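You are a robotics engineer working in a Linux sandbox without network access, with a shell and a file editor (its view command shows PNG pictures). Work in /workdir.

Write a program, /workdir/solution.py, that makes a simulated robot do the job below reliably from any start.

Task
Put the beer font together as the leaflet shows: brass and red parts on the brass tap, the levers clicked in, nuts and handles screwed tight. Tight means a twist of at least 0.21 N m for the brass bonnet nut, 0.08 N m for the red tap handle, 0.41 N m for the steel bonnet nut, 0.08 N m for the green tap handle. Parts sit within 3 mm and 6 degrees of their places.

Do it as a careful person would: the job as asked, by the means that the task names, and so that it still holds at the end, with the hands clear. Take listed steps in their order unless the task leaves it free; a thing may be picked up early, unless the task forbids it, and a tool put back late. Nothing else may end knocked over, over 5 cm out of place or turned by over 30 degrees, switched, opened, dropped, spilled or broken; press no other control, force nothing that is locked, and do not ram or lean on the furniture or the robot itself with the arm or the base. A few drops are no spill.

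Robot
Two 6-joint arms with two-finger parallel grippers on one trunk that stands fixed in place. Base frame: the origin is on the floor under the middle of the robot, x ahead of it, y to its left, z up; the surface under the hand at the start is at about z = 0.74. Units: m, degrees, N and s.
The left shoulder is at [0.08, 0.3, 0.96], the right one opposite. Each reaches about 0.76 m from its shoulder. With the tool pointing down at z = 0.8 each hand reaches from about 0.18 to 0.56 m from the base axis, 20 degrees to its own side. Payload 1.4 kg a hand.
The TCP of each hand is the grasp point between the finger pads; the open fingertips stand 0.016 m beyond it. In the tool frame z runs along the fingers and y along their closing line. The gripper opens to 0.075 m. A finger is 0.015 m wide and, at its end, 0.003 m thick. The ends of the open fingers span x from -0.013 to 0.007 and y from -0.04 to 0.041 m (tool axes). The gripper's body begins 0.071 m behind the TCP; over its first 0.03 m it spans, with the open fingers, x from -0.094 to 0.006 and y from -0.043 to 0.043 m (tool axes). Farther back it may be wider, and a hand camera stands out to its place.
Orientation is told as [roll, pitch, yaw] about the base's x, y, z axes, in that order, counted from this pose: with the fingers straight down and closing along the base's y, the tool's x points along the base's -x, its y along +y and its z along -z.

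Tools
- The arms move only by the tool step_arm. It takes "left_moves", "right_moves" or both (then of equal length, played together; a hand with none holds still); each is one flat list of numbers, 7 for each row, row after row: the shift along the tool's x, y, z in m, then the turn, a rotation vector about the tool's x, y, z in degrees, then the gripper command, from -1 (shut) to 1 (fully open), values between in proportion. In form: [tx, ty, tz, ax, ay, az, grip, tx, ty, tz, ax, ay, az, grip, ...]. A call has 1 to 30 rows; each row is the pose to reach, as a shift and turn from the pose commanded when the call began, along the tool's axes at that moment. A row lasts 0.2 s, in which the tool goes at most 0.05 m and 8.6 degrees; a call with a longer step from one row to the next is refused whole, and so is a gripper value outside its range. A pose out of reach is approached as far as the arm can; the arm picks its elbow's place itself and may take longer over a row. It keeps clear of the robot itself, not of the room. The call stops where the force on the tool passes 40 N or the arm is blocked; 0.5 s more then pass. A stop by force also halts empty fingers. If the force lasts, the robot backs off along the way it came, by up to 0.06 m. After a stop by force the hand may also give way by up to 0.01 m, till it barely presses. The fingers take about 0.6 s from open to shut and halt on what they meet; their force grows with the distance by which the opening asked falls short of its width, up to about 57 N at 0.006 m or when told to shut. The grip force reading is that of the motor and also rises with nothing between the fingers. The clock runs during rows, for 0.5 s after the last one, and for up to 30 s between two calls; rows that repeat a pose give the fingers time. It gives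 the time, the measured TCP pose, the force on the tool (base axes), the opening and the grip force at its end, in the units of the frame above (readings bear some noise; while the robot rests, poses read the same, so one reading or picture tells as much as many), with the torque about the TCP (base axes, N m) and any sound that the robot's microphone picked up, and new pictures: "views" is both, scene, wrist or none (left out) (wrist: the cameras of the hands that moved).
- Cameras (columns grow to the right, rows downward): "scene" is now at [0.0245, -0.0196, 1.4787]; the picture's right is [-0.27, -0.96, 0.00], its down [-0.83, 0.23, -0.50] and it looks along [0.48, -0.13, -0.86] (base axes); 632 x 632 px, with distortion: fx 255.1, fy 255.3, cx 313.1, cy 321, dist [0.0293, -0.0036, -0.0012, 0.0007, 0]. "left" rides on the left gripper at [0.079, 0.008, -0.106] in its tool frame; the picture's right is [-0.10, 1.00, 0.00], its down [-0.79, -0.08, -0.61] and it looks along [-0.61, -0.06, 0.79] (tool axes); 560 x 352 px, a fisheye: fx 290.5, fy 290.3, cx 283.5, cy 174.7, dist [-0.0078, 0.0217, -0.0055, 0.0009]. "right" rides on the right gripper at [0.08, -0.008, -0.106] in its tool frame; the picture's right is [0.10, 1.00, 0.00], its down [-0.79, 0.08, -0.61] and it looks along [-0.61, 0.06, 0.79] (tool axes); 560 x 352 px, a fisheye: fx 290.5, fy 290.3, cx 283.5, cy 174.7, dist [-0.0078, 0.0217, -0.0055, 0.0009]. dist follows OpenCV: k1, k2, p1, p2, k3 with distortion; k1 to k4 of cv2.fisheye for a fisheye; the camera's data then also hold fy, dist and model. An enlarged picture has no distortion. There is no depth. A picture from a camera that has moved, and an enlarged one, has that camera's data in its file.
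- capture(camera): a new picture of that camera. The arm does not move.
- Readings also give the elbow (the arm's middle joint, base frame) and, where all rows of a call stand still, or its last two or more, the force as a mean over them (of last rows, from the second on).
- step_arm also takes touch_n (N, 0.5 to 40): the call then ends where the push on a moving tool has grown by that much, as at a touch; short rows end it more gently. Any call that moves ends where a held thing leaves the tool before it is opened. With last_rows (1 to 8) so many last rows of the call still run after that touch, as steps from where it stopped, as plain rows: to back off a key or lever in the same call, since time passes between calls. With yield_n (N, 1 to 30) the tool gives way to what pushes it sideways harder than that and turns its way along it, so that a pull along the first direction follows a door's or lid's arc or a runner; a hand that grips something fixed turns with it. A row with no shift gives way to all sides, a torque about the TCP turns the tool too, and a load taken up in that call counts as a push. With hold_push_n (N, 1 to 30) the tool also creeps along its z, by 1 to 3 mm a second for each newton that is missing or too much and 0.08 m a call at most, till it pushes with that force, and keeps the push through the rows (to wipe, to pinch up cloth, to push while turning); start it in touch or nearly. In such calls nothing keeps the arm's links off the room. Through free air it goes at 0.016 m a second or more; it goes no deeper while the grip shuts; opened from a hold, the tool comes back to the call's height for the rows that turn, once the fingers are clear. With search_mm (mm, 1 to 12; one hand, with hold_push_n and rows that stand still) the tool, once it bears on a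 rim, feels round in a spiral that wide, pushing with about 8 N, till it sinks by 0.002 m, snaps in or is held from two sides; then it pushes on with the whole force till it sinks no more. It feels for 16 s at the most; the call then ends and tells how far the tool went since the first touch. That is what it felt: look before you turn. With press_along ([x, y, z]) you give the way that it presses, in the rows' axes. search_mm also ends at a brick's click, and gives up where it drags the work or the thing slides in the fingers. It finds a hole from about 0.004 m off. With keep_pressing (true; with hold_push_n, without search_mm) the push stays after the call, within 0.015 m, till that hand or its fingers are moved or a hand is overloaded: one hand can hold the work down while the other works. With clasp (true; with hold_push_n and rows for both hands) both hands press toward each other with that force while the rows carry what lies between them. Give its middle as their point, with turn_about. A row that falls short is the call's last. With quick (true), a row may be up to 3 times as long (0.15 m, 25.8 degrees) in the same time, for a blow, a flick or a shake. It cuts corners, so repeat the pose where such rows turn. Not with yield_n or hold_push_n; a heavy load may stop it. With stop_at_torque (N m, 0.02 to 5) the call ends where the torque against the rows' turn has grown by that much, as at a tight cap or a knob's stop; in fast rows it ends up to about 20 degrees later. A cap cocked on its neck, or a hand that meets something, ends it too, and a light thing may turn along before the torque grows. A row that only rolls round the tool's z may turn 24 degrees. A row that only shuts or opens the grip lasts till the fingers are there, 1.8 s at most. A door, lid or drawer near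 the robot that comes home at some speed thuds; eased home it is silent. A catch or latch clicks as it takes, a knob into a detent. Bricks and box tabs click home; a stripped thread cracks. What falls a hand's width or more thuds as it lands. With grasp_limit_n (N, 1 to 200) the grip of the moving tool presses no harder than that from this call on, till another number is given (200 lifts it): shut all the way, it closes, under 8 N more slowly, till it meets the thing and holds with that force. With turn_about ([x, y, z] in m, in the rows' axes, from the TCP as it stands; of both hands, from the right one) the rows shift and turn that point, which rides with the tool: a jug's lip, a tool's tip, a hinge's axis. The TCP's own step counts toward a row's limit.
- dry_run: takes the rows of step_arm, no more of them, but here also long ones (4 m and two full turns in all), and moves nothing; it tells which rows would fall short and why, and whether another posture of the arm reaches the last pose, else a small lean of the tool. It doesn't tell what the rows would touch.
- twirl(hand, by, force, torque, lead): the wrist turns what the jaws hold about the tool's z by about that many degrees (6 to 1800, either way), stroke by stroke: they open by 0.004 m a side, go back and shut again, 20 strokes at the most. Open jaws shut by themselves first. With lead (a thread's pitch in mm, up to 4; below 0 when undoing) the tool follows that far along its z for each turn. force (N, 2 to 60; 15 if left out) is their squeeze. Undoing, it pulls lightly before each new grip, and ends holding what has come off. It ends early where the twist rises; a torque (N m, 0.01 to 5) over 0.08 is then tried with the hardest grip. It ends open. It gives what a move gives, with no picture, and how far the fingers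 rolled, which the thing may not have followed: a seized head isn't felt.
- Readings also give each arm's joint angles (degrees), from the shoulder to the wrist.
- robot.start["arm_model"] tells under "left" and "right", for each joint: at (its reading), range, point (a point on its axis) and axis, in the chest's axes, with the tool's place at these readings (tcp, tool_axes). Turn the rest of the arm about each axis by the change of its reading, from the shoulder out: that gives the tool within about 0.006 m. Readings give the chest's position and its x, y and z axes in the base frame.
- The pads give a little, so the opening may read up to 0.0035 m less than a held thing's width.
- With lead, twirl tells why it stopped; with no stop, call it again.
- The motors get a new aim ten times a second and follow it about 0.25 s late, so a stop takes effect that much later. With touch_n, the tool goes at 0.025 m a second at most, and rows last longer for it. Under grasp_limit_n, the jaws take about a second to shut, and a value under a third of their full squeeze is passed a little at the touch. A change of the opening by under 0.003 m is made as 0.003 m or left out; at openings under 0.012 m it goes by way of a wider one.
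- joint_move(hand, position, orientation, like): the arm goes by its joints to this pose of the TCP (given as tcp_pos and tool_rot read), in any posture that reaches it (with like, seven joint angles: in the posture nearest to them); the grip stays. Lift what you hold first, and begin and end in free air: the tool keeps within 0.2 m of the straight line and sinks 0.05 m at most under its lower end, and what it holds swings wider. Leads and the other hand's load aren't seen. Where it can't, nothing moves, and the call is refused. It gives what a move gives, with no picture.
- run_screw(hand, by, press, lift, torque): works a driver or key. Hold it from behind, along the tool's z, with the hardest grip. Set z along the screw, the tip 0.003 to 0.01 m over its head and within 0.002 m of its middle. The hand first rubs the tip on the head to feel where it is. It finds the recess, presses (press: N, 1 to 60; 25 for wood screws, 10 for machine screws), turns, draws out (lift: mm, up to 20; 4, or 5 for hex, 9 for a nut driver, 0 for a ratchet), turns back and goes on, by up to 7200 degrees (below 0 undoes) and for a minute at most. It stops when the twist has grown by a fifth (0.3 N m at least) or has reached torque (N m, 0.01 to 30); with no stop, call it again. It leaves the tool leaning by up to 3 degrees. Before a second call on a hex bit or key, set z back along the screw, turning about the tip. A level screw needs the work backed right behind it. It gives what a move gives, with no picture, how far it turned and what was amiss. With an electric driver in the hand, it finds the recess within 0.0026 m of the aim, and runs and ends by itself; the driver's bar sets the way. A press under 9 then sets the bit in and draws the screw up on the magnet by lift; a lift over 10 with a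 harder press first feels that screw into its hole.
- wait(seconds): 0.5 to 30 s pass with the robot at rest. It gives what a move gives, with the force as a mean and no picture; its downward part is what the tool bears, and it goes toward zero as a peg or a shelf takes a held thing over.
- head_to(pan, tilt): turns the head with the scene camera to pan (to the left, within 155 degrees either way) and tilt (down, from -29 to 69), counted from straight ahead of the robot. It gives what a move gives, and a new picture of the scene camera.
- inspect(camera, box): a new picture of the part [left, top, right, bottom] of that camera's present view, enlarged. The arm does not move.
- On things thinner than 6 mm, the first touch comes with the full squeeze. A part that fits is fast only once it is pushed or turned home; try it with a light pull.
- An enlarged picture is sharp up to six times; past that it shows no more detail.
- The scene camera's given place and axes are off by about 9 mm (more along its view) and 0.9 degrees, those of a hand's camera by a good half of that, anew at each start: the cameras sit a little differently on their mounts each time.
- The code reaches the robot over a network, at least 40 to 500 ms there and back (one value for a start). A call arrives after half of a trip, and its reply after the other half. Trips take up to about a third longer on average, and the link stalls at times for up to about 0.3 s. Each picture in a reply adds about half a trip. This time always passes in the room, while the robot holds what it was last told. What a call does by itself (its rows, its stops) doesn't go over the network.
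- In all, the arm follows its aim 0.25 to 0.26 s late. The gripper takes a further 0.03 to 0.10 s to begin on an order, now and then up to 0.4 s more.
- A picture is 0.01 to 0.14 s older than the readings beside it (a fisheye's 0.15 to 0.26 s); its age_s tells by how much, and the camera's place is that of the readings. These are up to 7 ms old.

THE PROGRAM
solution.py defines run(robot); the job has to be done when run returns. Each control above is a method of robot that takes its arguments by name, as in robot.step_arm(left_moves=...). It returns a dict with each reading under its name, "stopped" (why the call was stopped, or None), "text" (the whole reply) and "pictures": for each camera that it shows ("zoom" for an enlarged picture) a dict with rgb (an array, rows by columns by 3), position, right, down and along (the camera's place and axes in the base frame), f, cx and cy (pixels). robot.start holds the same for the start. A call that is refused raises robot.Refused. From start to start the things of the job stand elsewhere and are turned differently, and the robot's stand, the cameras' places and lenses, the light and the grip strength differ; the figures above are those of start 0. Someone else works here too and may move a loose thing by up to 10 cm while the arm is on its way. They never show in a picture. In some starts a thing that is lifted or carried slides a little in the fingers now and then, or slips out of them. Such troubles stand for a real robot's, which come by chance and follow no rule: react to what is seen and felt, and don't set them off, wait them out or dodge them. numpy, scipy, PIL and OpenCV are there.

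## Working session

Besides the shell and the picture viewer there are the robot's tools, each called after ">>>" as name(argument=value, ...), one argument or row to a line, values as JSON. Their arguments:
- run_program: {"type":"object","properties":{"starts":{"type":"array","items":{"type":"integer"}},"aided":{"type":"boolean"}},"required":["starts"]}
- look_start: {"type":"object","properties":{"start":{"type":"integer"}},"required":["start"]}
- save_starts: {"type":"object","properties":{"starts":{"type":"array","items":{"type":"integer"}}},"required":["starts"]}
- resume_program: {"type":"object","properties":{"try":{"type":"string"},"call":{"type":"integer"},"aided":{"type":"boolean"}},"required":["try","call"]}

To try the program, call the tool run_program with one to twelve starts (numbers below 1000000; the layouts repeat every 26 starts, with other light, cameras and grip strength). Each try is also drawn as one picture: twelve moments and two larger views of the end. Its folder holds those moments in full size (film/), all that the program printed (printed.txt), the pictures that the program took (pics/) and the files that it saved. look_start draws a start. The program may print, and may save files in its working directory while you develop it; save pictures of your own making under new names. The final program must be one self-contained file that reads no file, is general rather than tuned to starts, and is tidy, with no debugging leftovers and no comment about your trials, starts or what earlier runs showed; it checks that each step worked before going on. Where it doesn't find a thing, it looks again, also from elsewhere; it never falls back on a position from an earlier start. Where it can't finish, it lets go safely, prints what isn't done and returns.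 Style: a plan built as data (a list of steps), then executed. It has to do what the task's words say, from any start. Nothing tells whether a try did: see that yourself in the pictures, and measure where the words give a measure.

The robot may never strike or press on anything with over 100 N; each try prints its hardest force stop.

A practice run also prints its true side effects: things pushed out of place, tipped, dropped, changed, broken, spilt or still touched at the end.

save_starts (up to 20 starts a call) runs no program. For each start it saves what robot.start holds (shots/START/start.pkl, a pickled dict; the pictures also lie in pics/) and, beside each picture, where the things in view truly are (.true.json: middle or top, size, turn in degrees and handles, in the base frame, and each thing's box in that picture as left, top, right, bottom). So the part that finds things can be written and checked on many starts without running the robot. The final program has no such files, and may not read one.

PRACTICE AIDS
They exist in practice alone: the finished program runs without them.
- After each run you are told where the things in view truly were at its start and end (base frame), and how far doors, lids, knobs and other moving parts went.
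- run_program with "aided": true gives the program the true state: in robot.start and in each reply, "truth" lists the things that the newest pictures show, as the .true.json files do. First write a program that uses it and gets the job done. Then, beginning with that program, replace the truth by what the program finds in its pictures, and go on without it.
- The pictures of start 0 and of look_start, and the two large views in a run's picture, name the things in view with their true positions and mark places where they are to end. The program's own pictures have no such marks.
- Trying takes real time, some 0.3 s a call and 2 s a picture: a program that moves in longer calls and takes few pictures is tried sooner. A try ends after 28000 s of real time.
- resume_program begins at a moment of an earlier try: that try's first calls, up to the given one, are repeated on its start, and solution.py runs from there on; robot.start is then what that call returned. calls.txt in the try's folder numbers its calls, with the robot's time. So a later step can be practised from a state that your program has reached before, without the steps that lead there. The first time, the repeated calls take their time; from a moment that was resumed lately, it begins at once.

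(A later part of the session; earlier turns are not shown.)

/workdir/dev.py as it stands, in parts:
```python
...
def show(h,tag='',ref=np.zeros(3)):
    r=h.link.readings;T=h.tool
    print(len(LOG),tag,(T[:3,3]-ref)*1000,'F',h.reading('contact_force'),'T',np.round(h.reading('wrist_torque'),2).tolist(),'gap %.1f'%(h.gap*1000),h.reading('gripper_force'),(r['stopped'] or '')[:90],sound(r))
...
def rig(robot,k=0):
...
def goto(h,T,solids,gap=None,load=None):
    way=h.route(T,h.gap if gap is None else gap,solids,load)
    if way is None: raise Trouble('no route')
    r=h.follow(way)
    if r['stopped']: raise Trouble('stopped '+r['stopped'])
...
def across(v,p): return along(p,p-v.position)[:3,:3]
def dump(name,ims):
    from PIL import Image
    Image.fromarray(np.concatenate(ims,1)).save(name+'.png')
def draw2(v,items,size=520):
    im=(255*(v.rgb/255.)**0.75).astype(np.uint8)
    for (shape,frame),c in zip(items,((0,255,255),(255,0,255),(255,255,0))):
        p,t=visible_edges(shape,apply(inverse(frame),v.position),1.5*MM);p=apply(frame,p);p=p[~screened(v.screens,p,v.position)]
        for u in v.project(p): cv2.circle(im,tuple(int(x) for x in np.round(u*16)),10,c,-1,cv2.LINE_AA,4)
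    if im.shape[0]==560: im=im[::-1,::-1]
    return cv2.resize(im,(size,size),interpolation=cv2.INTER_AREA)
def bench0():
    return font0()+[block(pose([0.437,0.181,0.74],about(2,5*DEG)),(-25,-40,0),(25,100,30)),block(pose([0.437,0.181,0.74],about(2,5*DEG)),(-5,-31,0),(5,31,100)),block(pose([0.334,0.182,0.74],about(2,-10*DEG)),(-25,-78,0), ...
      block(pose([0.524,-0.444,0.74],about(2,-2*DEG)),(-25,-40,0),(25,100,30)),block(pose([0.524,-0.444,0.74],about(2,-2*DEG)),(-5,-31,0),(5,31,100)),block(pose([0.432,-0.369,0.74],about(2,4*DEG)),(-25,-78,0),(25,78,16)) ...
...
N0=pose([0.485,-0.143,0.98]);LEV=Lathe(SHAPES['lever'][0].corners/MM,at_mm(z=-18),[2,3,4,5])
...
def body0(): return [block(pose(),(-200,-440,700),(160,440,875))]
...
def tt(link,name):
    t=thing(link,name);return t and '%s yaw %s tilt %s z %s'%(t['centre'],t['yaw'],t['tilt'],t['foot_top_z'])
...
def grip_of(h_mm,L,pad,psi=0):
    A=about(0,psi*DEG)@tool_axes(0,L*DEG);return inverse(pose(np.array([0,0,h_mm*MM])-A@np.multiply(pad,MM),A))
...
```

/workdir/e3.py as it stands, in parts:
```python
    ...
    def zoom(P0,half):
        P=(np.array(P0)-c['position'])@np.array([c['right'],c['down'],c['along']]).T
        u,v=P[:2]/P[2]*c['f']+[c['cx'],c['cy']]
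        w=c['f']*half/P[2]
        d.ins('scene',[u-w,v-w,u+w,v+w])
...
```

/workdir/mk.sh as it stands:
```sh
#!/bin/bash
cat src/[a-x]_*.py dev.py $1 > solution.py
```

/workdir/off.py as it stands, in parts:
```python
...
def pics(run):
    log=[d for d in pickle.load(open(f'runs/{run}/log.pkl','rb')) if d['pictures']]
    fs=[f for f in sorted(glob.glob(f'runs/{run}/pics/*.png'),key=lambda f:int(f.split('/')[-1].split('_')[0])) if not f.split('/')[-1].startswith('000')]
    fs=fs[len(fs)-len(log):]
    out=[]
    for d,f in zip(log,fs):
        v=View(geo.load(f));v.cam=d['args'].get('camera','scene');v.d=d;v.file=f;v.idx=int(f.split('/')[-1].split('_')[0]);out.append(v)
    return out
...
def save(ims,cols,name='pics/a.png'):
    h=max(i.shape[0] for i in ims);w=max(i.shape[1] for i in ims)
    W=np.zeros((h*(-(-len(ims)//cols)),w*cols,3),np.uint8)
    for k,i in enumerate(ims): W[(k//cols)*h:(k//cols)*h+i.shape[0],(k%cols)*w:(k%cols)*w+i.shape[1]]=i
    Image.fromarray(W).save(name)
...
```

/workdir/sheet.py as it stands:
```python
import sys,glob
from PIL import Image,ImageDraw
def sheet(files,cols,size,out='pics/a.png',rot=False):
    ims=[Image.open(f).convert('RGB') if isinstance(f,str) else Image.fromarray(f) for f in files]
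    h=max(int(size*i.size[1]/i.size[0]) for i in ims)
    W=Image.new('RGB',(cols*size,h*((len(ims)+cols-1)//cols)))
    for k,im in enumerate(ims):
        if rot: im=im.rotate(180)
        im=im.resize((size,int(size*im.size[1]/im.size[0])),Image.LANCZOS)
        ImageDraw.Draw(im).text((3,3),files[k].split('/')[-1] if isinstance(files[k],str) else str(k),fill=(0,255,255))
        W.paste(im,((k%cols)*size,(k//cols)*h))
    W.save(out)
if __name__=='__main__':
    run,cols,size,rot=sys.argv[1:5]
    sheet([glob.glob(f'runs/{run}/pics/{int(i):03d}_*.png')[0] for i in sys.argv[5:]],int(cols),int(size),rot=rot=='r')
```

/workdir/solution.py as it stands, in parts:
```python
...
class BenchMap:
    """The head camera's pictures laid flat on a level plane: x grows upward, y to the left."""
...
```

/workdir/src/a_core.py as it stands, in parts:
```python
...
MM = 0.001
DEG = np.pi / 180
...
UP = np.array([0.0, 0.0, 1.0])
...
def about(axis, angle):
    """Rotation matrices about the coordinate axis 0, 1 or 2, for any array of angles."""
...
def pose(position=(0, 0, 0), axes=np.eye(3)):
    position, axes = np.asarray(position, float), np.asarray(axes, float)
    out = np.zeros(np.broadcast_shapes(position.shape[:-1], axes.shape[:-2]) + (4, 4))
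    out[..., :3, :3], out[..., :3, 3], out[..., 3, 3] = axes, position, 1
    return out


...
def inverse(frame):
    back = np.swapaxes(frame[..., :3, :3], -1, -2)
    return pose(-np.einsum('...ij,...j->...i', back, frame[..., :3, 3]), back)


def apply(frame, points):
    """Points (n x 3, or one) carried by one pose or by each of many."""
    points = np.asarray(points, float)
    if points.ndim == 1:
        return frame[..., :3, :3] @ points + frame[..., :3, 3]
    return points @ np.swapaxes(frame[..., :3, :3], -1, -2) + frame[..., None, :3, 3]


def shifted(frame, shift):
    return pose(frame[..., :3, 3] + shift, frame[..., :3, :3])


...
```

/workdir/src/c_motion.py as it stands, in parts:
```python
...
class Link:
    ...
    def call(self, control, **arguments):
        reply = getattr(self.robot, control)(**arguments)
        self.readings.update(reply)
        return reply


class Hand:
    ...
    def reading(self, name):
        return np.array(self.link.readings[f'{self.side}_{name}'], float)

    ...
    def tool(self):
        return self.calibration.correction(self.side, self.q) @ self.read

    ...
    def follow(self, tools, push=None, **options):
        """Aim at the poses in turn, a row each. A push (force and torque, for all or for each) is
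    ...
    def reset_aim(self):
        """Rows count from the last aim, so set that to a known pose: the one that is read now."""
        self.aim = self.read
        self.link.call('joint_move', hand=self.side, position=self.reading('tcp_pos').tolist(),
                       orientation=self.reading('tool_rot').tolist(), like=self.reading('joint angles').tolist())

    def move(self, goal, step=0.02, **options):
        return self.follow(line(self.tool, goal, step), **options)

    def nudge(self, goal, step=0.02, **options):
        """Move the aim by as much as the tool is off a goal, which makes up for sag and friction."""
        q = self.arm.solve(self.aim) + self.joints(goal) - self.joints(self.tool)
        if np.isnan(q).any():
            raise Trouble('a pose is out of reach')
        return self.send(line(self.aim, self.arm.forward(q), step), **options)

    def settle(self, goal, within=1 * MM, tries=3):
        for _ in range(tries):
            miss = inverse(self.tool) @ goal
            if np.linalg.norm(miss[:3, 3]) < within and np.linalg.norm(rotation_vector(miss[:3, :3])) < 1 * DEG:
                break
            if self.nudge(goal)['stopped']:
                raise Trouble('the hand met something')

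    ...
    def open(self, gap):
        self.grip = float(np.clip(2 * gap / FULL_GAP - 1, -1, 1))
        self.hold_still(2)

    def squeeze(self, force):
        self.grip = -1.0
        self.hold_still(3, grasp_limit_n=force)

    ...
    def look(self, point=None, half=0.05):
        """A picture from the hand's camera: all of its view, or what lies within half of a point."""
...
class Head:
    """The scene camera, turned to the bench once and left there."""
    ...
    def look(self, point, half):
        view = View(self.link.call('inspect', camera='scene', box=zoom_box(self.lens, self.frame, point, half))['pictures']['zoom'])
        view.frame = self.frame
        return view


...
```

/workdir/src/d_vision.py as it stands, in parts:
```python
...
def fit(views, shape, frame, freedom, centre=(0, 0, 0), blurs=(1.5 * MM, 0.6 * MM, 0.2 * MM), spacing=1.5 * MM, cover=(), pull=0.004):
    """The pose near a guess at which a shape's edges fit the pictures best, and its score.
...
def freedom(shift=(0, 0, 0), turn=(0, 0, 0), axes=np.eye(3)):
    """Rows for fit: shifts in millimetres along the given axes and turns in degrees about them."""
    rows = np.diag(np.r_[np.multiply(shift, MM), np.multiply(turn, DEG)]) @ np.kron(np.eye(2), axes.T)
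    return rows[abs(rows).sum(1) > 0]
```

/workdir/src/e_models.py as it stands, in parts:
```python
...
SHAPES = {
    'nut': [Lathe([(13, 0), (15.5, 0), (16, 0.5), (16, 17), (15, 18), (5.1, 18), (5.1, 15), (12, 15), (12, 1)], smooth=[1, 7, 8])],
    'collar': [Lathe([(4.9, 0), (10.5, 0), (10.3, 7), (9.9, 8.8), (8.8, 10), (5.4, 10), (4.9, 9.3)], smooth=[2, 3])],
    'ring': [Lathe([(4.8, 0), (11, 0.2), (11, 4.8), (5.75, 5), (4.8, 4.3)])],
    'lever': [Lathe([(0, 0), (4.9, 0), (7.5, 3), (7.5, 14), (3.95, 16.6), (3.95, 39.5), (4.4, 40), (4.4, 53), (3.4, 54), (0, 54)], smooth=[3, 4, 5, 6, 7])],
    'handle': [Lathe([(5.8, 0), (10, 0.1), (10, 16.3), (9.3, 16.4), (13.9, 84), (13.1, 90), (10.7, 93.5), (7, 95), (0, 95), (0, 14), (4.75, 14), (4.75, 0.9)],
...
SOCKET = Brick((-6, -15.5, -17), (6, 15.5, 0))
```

>>> resume_program(
  try="024_start0",
  call=291,
  aided=true,
)

```text
start 0: the program ran to its end; ended at 588 s after 85 calls; force stops 0; side effects: bf steel handle is still touched; picture: runs/025_start0/film.png
truly, at the start (base frame, m): white bearing ring middle [0.328, 0.184, 0.767], turned 79.0 degrees; brass collar middle [0.313, 0.025, 0.745], turned 40.0 degrees; red beer badge middle [0.432, 0.171, 0.797], turned -86.0 degrees; white bearing ring middle [0.42, -0.368, 0.767], turned 93.0 degrees; steel collar middle [0.272, -0.469, 0.745], turned -36.0 degrees; green beer badge middle [0.509, -0.449, 0.797], turned -93.0 degrees; brass tap lever middle [0.538, 0.062, 0.746], turned 10.0 degrees; brass bonnet nut middle [0.346, 0.3, 0.749], turned -43.0 degrees; red tap handle middle [0.535, 0.22, 0.752], turned 13.0 degrees; steel tap lever middle [0.326, -0.475, 0.746], turned -112.0 degrees; steel bonnet nut middle [0.305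, -0.027, 0.749], turned -13.0 degrees; green tap handle middle [0.355, -0.199, 0.752], turned -176.0 degrees; steel parts holder middle [0.42, -0.373, 0.757], turned -87.0 degrees; red badge holder middle [0.43, 0.2, 0.755], turned -86.0 degrees; brass parts holder middle [0.327, 0.179, 0.757], turned -101.0 degrees; green badge holder middle [0.511, -0.419, 0.755], turned -93.0 degrees
truly, at the end (base frame, m): white bearing ring middle [0.328, 0.184, 0.767], turned 79.0 degrees; brass collar middle [0.313, 0.025, 0.745], turned 40.0 degrees; red beer badge middle [0.432, 0.171, 0.797], turned -86.0 degrees; steel collar middle [0.478, -0.152, 0.991], turned 78.0 degrees; green beer badge middle [0.509, -0.449, 0.797], turned -93.0 degrees; brass tap lever middle [0.538, 0.062, 0.746], turned 10.0 degrees; brass bonnet nut middle [0.346, 0.3, 0.749], turned -43.0 degrees; red tap handle middle [0.535, 0.22, 0.752], turned 13.0 degrees; steel bonnet nut middle [0.478, -0.152, 0.977], turned -25.0 degrees; green tap handle middle [0.478, -0.152, 1.044], turned -129.0 degrees; folded teal t-shirt middle [0.207, 0.601, 0.79], turned -90.0 degrees; folded teal t-shirt middle [0.206, 0.596, 0.77], turned -89.0 degrees; folded teal t-shirt middle [0.211, 0.602, 0.75], turned -91.0 degrees; leaflet middle [0.624, -0.435, 0.888], turned -90.0 degrees; green badge holder middle [0.511, -0.419, 0.755], turned -93.0 degrees; red badge holder middle [0.43, 0.2, 0.755], turned -86.0 degrees
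0 -19 tw 0.07 [-3.6  0.4  1.1] [-1.8 -0.7 -1.6]  1.049] yaw 144.0 tilt 0 z [1.001, 1.096]  
14 -19 tw 0.05 [ 0.5 -0.3  0.4] [-2.6 -0.7 -0. ]  1.048] yaw 65.0 tilt 0 z [1.001, 1.096]  
18 -19 tw 0.02 [-0.5  0.3  0.5] [-2.6 -0.7 -0. ]  1.048] yaw -13.0 tilt 0 z [1.0, 1.095]  
22 -19 tw 0.00 [-0.1  0.7 -0.5] [-2.6 -0.7 -0. ]  1.048] yaw -92.0 tilt 0 z [1.0, 1.095]  
26 -19 tw 0.04 [ 0.   0.  -0.5] [-2.6 -0.7 -0. ]  1.047] yaw -170.0 tilt 0 z [1.0, 1.095]  
30 -19 tw 0.07 [ 0.3 -0.6 -1.3] [-2.6 -0.7 -0. ]  1.047] yaw 111.0 tilt 0 z [0.999, 1.094]  
34 -18 tw 0.03 [ 1.2 -0.2  0. ] [-2.6 -0.7 -0. ]  1.047] yaw 32.0 tilt 0 z [0.999, 1.094]  
38 -19 tw 0.08 [-0.8 -0.7 -0.9] [-2.6 -0.7 -0. ]  1.046] yaw -47.0 tilt 0 z [0.999, 1.094]  
42 -19 tw 0.02 [ 1.2 -0.1 -0.4] [-2.6 -0.7 -0. ]  1.046] yaw -125.0 tilt 0 z [0.998, 1.093]  
46 -19 tw 0.05 [ 1.  -0.7 -0.7] [-2.6 -0.7 -0. ]  1.046] yaw 156.0 tilt 0 z [0.998, 1.093]  
50 -19 tw 0.03 [-3.6  0.6  1.6] [-2.6 -0.7 -0. ]  1.045] yaw 77.0 tilt 0 z [0.998, 1.093]  
54 -19 tw 0.02 [-1.1  0.4 -1.6] [-3.3 -0.   2.8]  1.045] yaw -2.0 tilt 0 z [0.997, 1.092]  
58 -19 tw 0.09 [-0.4 -0.5 -1.9] [-3.3 -0.   2.8]  1.045] yaw -81.0 tilt 0 z [0.997, 1.092]  
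62 13 tw -0.12 [0.9 0.4 1.1] [-3.3 -0.   2.8]  1.044] yaw -127.0 tilt 0 z [0.997, 1.092] stopped in row 9 (right hand): the torque grew by the amount 
66 regrip 56.7
67 cmd -3 hand -2.3 tw 0.26 [ 2.1 -0.3  0. ] yaw -129.0  
68 cmd -6 hand -5.1 tw 0.34 [ 2.  -0.5  0.2] yaw -129.0  
69 cmd -9 hand -8.2 tw 0.55 [ 4.8 -0.1 -0.3] yaw -129.0  
70 cmd -12 hand -10.7 tw 0.50 [ 3.7 -0.6 -0.1] yaw -129.0  
71 cmd -15 hand -13.8 tw 0.55 [-0.7 -3.  -0.3] yaw -129.0  
72 cmd -18 hand -16.9 tw 0.52 [ 4.9 -1.8 -0.1] yaw -129.0  
73 cmd -21 hand -20.1 tw 0.44 [ 2.5 -1.9  0.7] yaw -129.0  
74 cmd -24 hand -23.0 tw 0.41 [ 1.6 -0.9  0.6] yaw -129.0  
75 cmd -27 hand -25.9 tw 0.38 [ 2.2 -1.4  0.1] yaw -129.0  
76 cmd -30 hand -28.7 tw 0.43 [-0.2 -1.9  0.8] yaw -129.0  
77 cmd -33 hand -31.8 tw 0.42 [ 2.2 -1.8  0.5] yaw -129.0  
78 cmd -36 hand -34.7 tw 0.34 [ 2.9 -0.8 -0.6] yaw -129.0  
79 cmd -39 hand -37.6 tw 0.44 [ 1.6 -1.2  0.2] yaw -129.0  
80 cmd -42 hand -40.8 tw 0.59 [-1.5 -3.3 -0.4] yaw -129.0  
81 cmd -45 hand -43.6 tw 0.47 [ 0.3 -1.6 -1.3] yaw -129.0  
82 cmd -48 hand -46.7 tw 0.49 [ 0.4 -3.4 -0.7] yaw -129.0  
83 cmd -51 hand -49.7 tw 0.47 [-1.  -2.5  0.5] yaw -129.0  
84 cmd -54 hand -52.8 tw 0.56 [-2.4 -2.5 -0.5] yaw -129.0  
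85 cmd -57 hand -55.5 tw 0.60 [-0.6 -2.6 -0.5] yaw -129.0
```

```bash
cd /workdir; cat > e8.py <<'E'
def main(robot):
    link,L,R=rig(robot);h=R;sh=SHAPES['badge'];S=bench0()+body0();head=Head(link,L.calibration)
    link.call('joint_move',hand='left',position=[0.25,0.55,1.0],orientation=[0,0,50])
    P=pose([0.524,-0.444,0.756],about(2,-3*DEG));held=grip_of(52,50,(0,0,5))
    G=P@inverse(held);pre=G@pose([0,0,-0.05]);goto(h,pre,S);h.settle(pre);link.call('wait',seconds=2)
    v=h.look(apply(P,[0,0,0.04]),0.06);P,s=fit([v],sh,P,freedom((3,3,2),(0,0,3)),(0,0,0.05),blurs=(2*MM,1*MM,0.5*MM,0.2*MM));im=[draw2(v,[(sh,P)])];print(P[:3,3]*1000,s,tt(link,'green beer badge'))
    G=P@inverse(held);h.nudge(G@pose([0,0,-0.04]));h.nudge(G,0.008);h.settle(G,0.6*MM);h.squeeze(40);show(h,'grip',G[:3,3])
    h.move(shifted(h.tool,UP*0.04),0.005);show(h,'up',G[:3,3]);link.call('wait',seconds=0.5)
    P=h.tool@held;v=h.look(apply(P,[0,0,0.04]),0.06);P1,s=fit([v],sh,P,freedom((2,0.5,2),(0,3,1),axes=h.tool[:3,:3]),(0,0,0.052));im+=[draw2(v,[(sh,P1)])];dump('pick',im)
    print((P1-P)[:3,3]*1000,P1[:3,2]/DEG,s,tt(link,'green beer badge'));held=inverse(h.tool)@P1
    K=pose(N0[:3,3]+[0.086,0,0.016]);T=shifted(K,UP*0.008)@inverse(held)
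    goto(h,shifted(T,UP*0.015),S,load=np.c_[apply(held,[[0,0,0.052],[0,0,0.012]]),[0.032,0.013]]);h.settle(T);link.call('wait',seconds=0.5)
    for k in range(2):
        a=h.look(K[:3,3]+[0,0,0.03],0.06);F,s=fit([a],[SOCKET],K,freedom((4,4,0),axes=across(a,K[:3,3])),blurs=(2*MM,0.8*MM,0.25*MM),pull=0.002)
        P=h.tool@held;b=head.look(K[:3,3],0.06);print((F-K)[:3,3]*1000,s,tt(link,'green beer badge'));dump(f'obs{k}',[draw2(a,[([SOCKET],F),(sh,P)]),draw2(b,[([SOCKET],K),(sh,P)])])
        h.nudge(shifted(h.tool,F[:3,3]+[0,0,0.004]-P[:3,3]));link.call('wait',seconds=0.5)
    T=h.tool
    for dz in(4,8,12,16,20,24,28):
        h.move(shifted(T,-UP*dz*MM),0.003);show(h,'down %d'%dz,T[:3,3]);print(tt(link,'green beer badge'))
        if h.reading('contact_force')[2]>8: break
    h.look(K[:3,3]+[0,0,0.03],0.06)
E
./mk.sh e8.py
```

```text
(no output)
```

>>> run_program(
  starts=[0],
  aided=true,
)

```text
start 0: the program ran to its end; ended at 43 s after 40 calls; force stops 0; side effects: bf steel badge is still touched; picture: runs/026_start0/film.png
truly, at the start (base frame, m): white bearing ring middle [0.328, 0.184, 0.767], turned 79.0 degrees; brass collar middle [0.313, 0.025, 0.745], turned 40.0 degrees; red beer badge middle [0.432, 0.171, 0.797], turned -86.0 degrees; white bearing ring middle [0.42, -0.368, 0.767], turned 93.0 degrees; steel collar middle [0.272, -0.469, 0.745], turned -36.0 degrees; green beer badge middle [0.509, -0.449, 0.797], turned -93.0 degrees; brass tap lever middle [0.538, 0.062, 0.746], turned 10.0 degrees; brass bonnet nut middle [0.346, 0.3, 0.749], turned -43.0 degrees; red tap handle middle [0.535, 0.22, 0.752], turned 13.0 degrees; steel tap lever middle [0.326, -0.475, 0.746], turned -112.0 degrees; steel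 bonnet nut middle [0.305, -0.027, 0.749], turned -13.0 degrees; green tap handle middle [0.355, -0.199, 0.752], turned -176.0 degrees; steel parts holder middle [0.42, -0.373, 0.757], turned -87.0 degrees; red badge holder middle [0.43, 0.2, 0.755], turned -86.0 degrees; brass parts holder middle [0.327, 0.179, 0.757], turned -101.0 degrees; green badge holder middle [0.511, -0.419, 0.755], turned -93.0 degrees
truly, at the end (base frame, m): white bearing ring middle [0.328, 0.184, 0.767], turned 79.0 degrees; brass collar middle [0.313, 0.025, 0.745], turned 40.0 degrees; red beer badge middle [0.432, 0.171, 0.797], turned -86.0 degrees; white bearing ring middle [0.42, -0.368, 0.767], turned 93.0 degrees; steel collar middle [0.272, -0.469, 0.745], turned -36.0 degrees; green beer badge middle [0.561, -0.153, 1.017], turned -89.0 degrees; brass tap lever middle [0.538, 0.062, 0.746], turned 10.0 degrees; brass bonnet nut middle [0.346, 0.3, 0.749], turned -43.0 degrees; red tap handle middle [0.535, 0.22, 0.752], turned 13.0 degrees; steel tap lever middle [0.326, -0.475, 0.746], turned -112.0 degrees; steel bonnet nut middle [0.305, -0.027, 0.749], turned -13.0 degrees; green tap handle middle [0.355, -0.199, 0.752], turned -176.0 degrees; folded teal t-shirt middle [0.207, 0.601, 0.79], turned -90.0 degrees; folded teal t-shirt middle [0.206, 0.596, 0.77], turned -89.0 degrees; folded teal t-shirt middle [0.211, 0.602, 0.75], turned -91.0 degrees; leaflet middle [0.624, -0.435, 0.888], turned -90.0 degrees
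[ 522.4 -445.4  759. ] 0.41934002721863495 [0.509, -0.449, 0.797] yaw -93.0 tilt 0 z [0.756, 0.839]
16 grip [-0.8 -0.9 -1. ] F [-0.8  0.6  0.1] T [0.0, 0.04, 0.0] gap 60.7 34.2  
17 up [-0.7 -0.9 36.6] F [-0.2 -0.2 -1.4] T [0.0, -0.01, 0.02] gap 60.7 34.0  
[-1.  -0.2  1.2] [ 3.   0.2 57.2] 0.44985188786906305 [0.508, -0.451, 0.835] yaw -94.0 tilt 1 z [0.793, 0.877]
[-0.3 -2.7 -0.9] 0.4807937793427812 [0.559, -0.15, 1.039] yaw -89.0 tilt 2 z [0.997, 1.081]
[-0.2 -3.4 -0.8] 0.4954953627063325 [0.56, -0.152, 1.039] yaw -89.0 tilt 2 z [0.997, 1.081]
33 down 4 [ 0.6  0.4 -4.1] F [ 2.5 -0.3  0.4] T [-0.06, -0.03, -0.03] gap 60.7 34.5  
[0.56, -0.153, 1.031] yaw -89.0 tilt 2 z [0.989, 1.073]
34 down 8 [ 0.5  0.2 -8.9] F [0.6 0.8 0.4] T [0.0, -0.04, 0.01] gap 60.7 34.1  
[0.56, -0.153, 1.026] yaw -89.0 tilt 2 z [0.985, 1.068]
35 down 12 [  0.8  -0.2 -12.5] F [ 1.3  0.1 -0.1] T [0.03, -0.02, -0.02] gap 60.7 34.2  
[0.56, -0.153, 1.023] yaw -89.0 tilt 2 z [0.981, 1.064]
36 down 16 [  0.9   0.1 -16.2] F [2.  1.4 0.3] T [-0.02, -0.01, 0.01] gap 60.7 34.4  
[0.561, -0.153, 1.019] yaw -89.0 tilt 2 z [0.977, 1.061]
37 down 20 [  1.2  -0.1 -19. ] F [-0.2  1.   2.3] T [0.01, 0.03, 0.01] gap 60.7 34.5  
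[0.561, -0.153, 1.017] yaw -89.0 tilt 2 z [0.975, 1.058]
38 down 24 [  1.2  -0.1 -19.7] F [-1.2  0.7  5.2] T [-0.06, 0.12, -0.01] gap 60.7 34.2  
[0.561, -0.153, 1.017] yaw -89.0 tilt 3 z [0.975, 1.058]
39 down 28 [  1.8  -0.5 -20.4] F [-2.6 -0.2  6.9] T [-0.08, 0.15, -0.02] gap 60.7 34.1  
[0.561, -0.153, 1.017] yaw -89.0 tilt 2 z [0.975, 1.058]
```

```bash
cd /workdir/runs/026_start0; python3 -c "
from PIL import Image
import glob
W=Image.new('RGB',(1350,900));W.paste(Image.open('pick.png').resize((900,450)),(0,0));W.paste(Image.open('obs1.png').resize((900,450)),(0,450));W.paste(Image.open(sorted(glob.glob('pics/*zoom.png'))[-1]).rotate(180).resize((450,450)),(900,450));W.save('/workdir/pics/a.png')"; cd /workdir; cat > e8.py <<'E'
def main(robot):
    link,L,R=rig(robot);h=R;h.squeeze(60);T=shifted(h.tool,UP*0.003);h.reset_aim()
    for f in (4,8,12,16,20,24):
        r=h.follow([T]*3,push=[0,0,-f,0,0,0]);show(h,f'push {f}',T[:3,3]);print(tt(link,'green beer badge'))
    h.follow([T]);h.open(0.075);h.move(h.tool@pose([0,0,-0.05]));h.look();print(tt(link,'green beer badge'))
    h.move(T);h.squeeze(30);h.move(shifted(T,UP*0.008),0.002);show(h,'pull',T[:3,3]);print(tt(link,'green beer badge'))
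E
./mk.sh e8.py
```

```text
(no output)
```

View /workdir/pics/a.png

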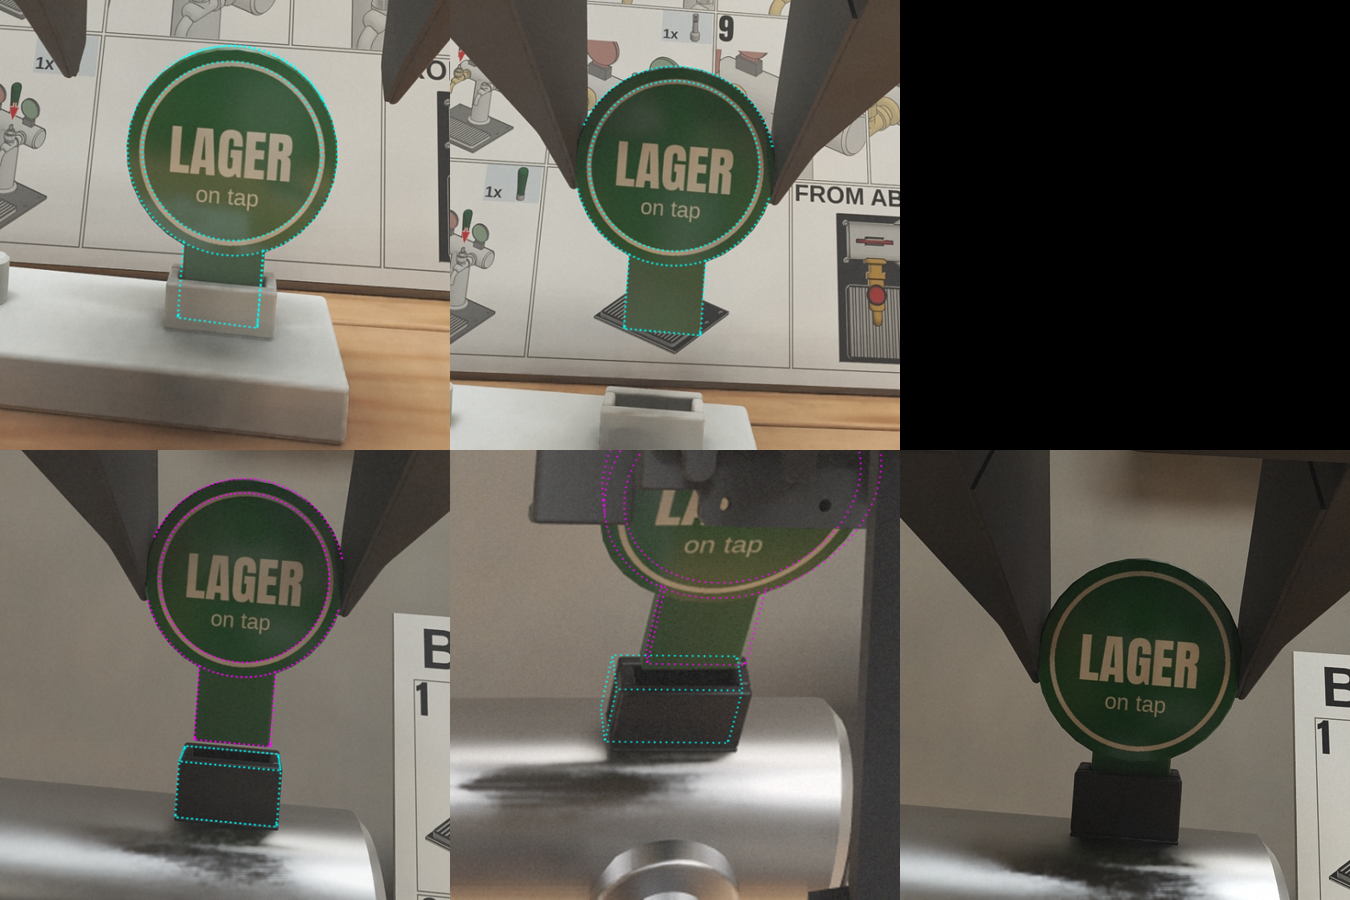

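>>> resume_program(
  try="026_start0",
  call=40,
  aided=true,
)

```text
start 0: the program ran to its end; ended at 62 s after 16 calls; force stops 0; side effects: bf steel badge is still touched; picture: runs/027_start0/film.png
truly, at the start (base frame, m): white bearing ring middle [0.328, 0.184, 0.767], turned 79.0 degrees; brass collar middle [0.313, 0.025, 0.745], turned 40.0 degrees; red beer badge middle [0.432, 0.171, 0.797], turned -86.0 degrees; white bearing ring middle [0.42, -0.368, 0.767], turned 93.0 degrees; steel collar middle [0.272, -0.469, 0.745], turned -36.0 degrees; green beer badge middle [0.509, -0.449, 0.797], turned -93.0 degrees; brass tap lever middle [0.538, 0.062, 0.746], turned 10.0 degrees; brass bonnet nut middle [0.346, 0.3, 0.749], turned -43.0 degrees; red tap handle middle [0.535, 0.22, 0.752], turned 13.0 degrees; steel tap lever middle [0.326, -0.475, 0.746], turned -112.0 degrees; steel bonnet nut middle [0.305, -0.027, 0.749], turned -13.0 degrees; green tap handle middle [0.355, -0.199, 0.752], turned -176.0 degrees; steel parts holder middle [0.42, -0.373, 0.757], turned -87.0 degrees; red badge holder middle [0.43, 0.2, 0.755], turned -86.0 degrees; brass parts holder middle [0.327, 0.179, 0.757], turned -101.0 degrees; green badge holder middle [0.511, -0.419, 0.755], turned -93.0 degrees
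truly, at the end (base frame, m): white bearing ring middle [0.328, 0.184, 0.767], turned 79.0 degrees; brass collar middle [0.313, 0.025, 0.745], turned 40.0 degrees; red beer badge middle [0.432, 0.171, 0.797], turned -86.0 degrees; white bearing ring middle [0.42, -0.368, 0.767], turned 93.0 degrees; steel collar middle [0.272, -0.469, 0.745], turned -36.0 degrees; green beer badge middle [0.562, -0.153, 1.026], turned -90.0 degrees; brass tap lever middle [0.538, 0.062, 0.746], turned 10.0 degrees; brass bonnet nut middle [0.346, 0.3, 0.749], turned -43.0 degrees; red tap handle middle [0.535, 0.22, 0.752], turned 13.0 degrees; steel tap lever middle [0.326, -0.475, 0.746], turned -112.0 degrees; steel bonnet nut middle [0.305, -0.027, 0.749], turned -13.0 degrees; green tap handle middle [0.355, -0.199, 0.752], turned -176.0 degrees; folded teal t-shirt middle [0.207, 0.601, 0.79], turned -90.0 degrees; folded teal t-shirt middle [0.206, 0.596, 0.77], turned -89.0 degrees; folded teal t-shirt middle [0.211, 0.602, 0.75], turned -91.0 degrees; leaflet middle [0.624, -0.435, 0.888], turned -90.0 degrees
4 push 4 [-0.9  0.2 -2.7] F [0.8 0.  2. ] T [-0.03, -0.04, -0.02] gap 60.5 55.6  
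[0.561, -0.153, 1.017] yaw -89.0 tilt 1 z [0.975, 1.058]
5 push 8 [-0.8  0.  -4. ] F [-0.7  0.3  7.4] T [-0.07, -0.03, 0.01] gap 60.5 55.0  
[0.561, -0.153, 1.016] yaw -89.0 tilt 1 z [0.975, 1.058]
6 push 12 [-1.4 -0.8 -5.5] F [ 0.2  0.  10.4] T [-0.06, -0.05, 0.0] gap 60.5 55.3  
[0.561, -0.153, 1.016] yaw -89.0 tilt 1 z [0.975, 1.058]
7 push 16 [-2.  -1.  -7.1] F [-1.2 -0.9 14.3] T [-0.09, -0.04, 0.02] gap 60.5 55.8  
[0.561, -0.153, 1.016] yaw -89.0 tilt 1 z [0.975, 1.058]
8 push 20 [-3.  -0.3 -9.2] F [-0.4 -0.1 17.8] T [-0.07, -0.08, 0.01] gap 60.5 55.3  
[0.561, -0.152, 1.016] yaw -89.0 tilt 1 z [0.975, 1.058]
9 push 24 [ -3.6  -0.4 -12.5] F [ 0.5  0.6 20.2] T [-0.02, -0.15, 0.02] gap 60.5 55.8  
[0.561, -0.152, 1.016] yaw -89.0 tilt 1 z [0.975, 1.058]
[0.562, -0.152, 1.017] yaw -90.0 tilt 0 z [0.975, 1.058]
16 pull [-0.1  0.   7.8] F [-1.5 -1.8  0. ] T [0.02, 0.02, -0.03] gap 60.7 25.8  
[0.562, -0.153, 1.026] yaw -90.0 tilt 2 z [0.983, 1.069]
```

```bash
cd /workdir; for r in 024_start0 025_start0 026_start0 010_start7 010_start8 010_start32; do stat -c '%y %n' runs/$r/solution.py runs/$r/log.pkl | cut -c12-19,36-; done; cat > t10.py <<'E'
from off import *
ims=[]
for k in(7,13):
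    V=pics(f'010_start{k}');m=BenchMap(V[1:9],(0.2,-0.62),(0.76,0.56),0.00085);ims.append((255*(m.rgb/255)**0.8).astype(np.uint8))
save(ims,1)
E
python3 t10.py
```

```text
21:48:47 runs/024_start0/solution.py
21:49:59 runs/024_start0/log.pkl
21:51:07 runs/025_start0/solution.py
21:53:59 runs/025_start0/log.pkl
21:55:30 runs/026_start0/solution.py
21:56:17 runs/026_start0/log.pkl
21:01:05 runs/010_start7/solution.py
21:01:15 runs/010_start7/log.pkl
21:01:06 runs/010_start8/solution.py
21:01:17 runs/010_start8/log.pkl
21:01:05 runs/010_start32/solution.py
21:01:16 runs/010_start32/log.pkl
```

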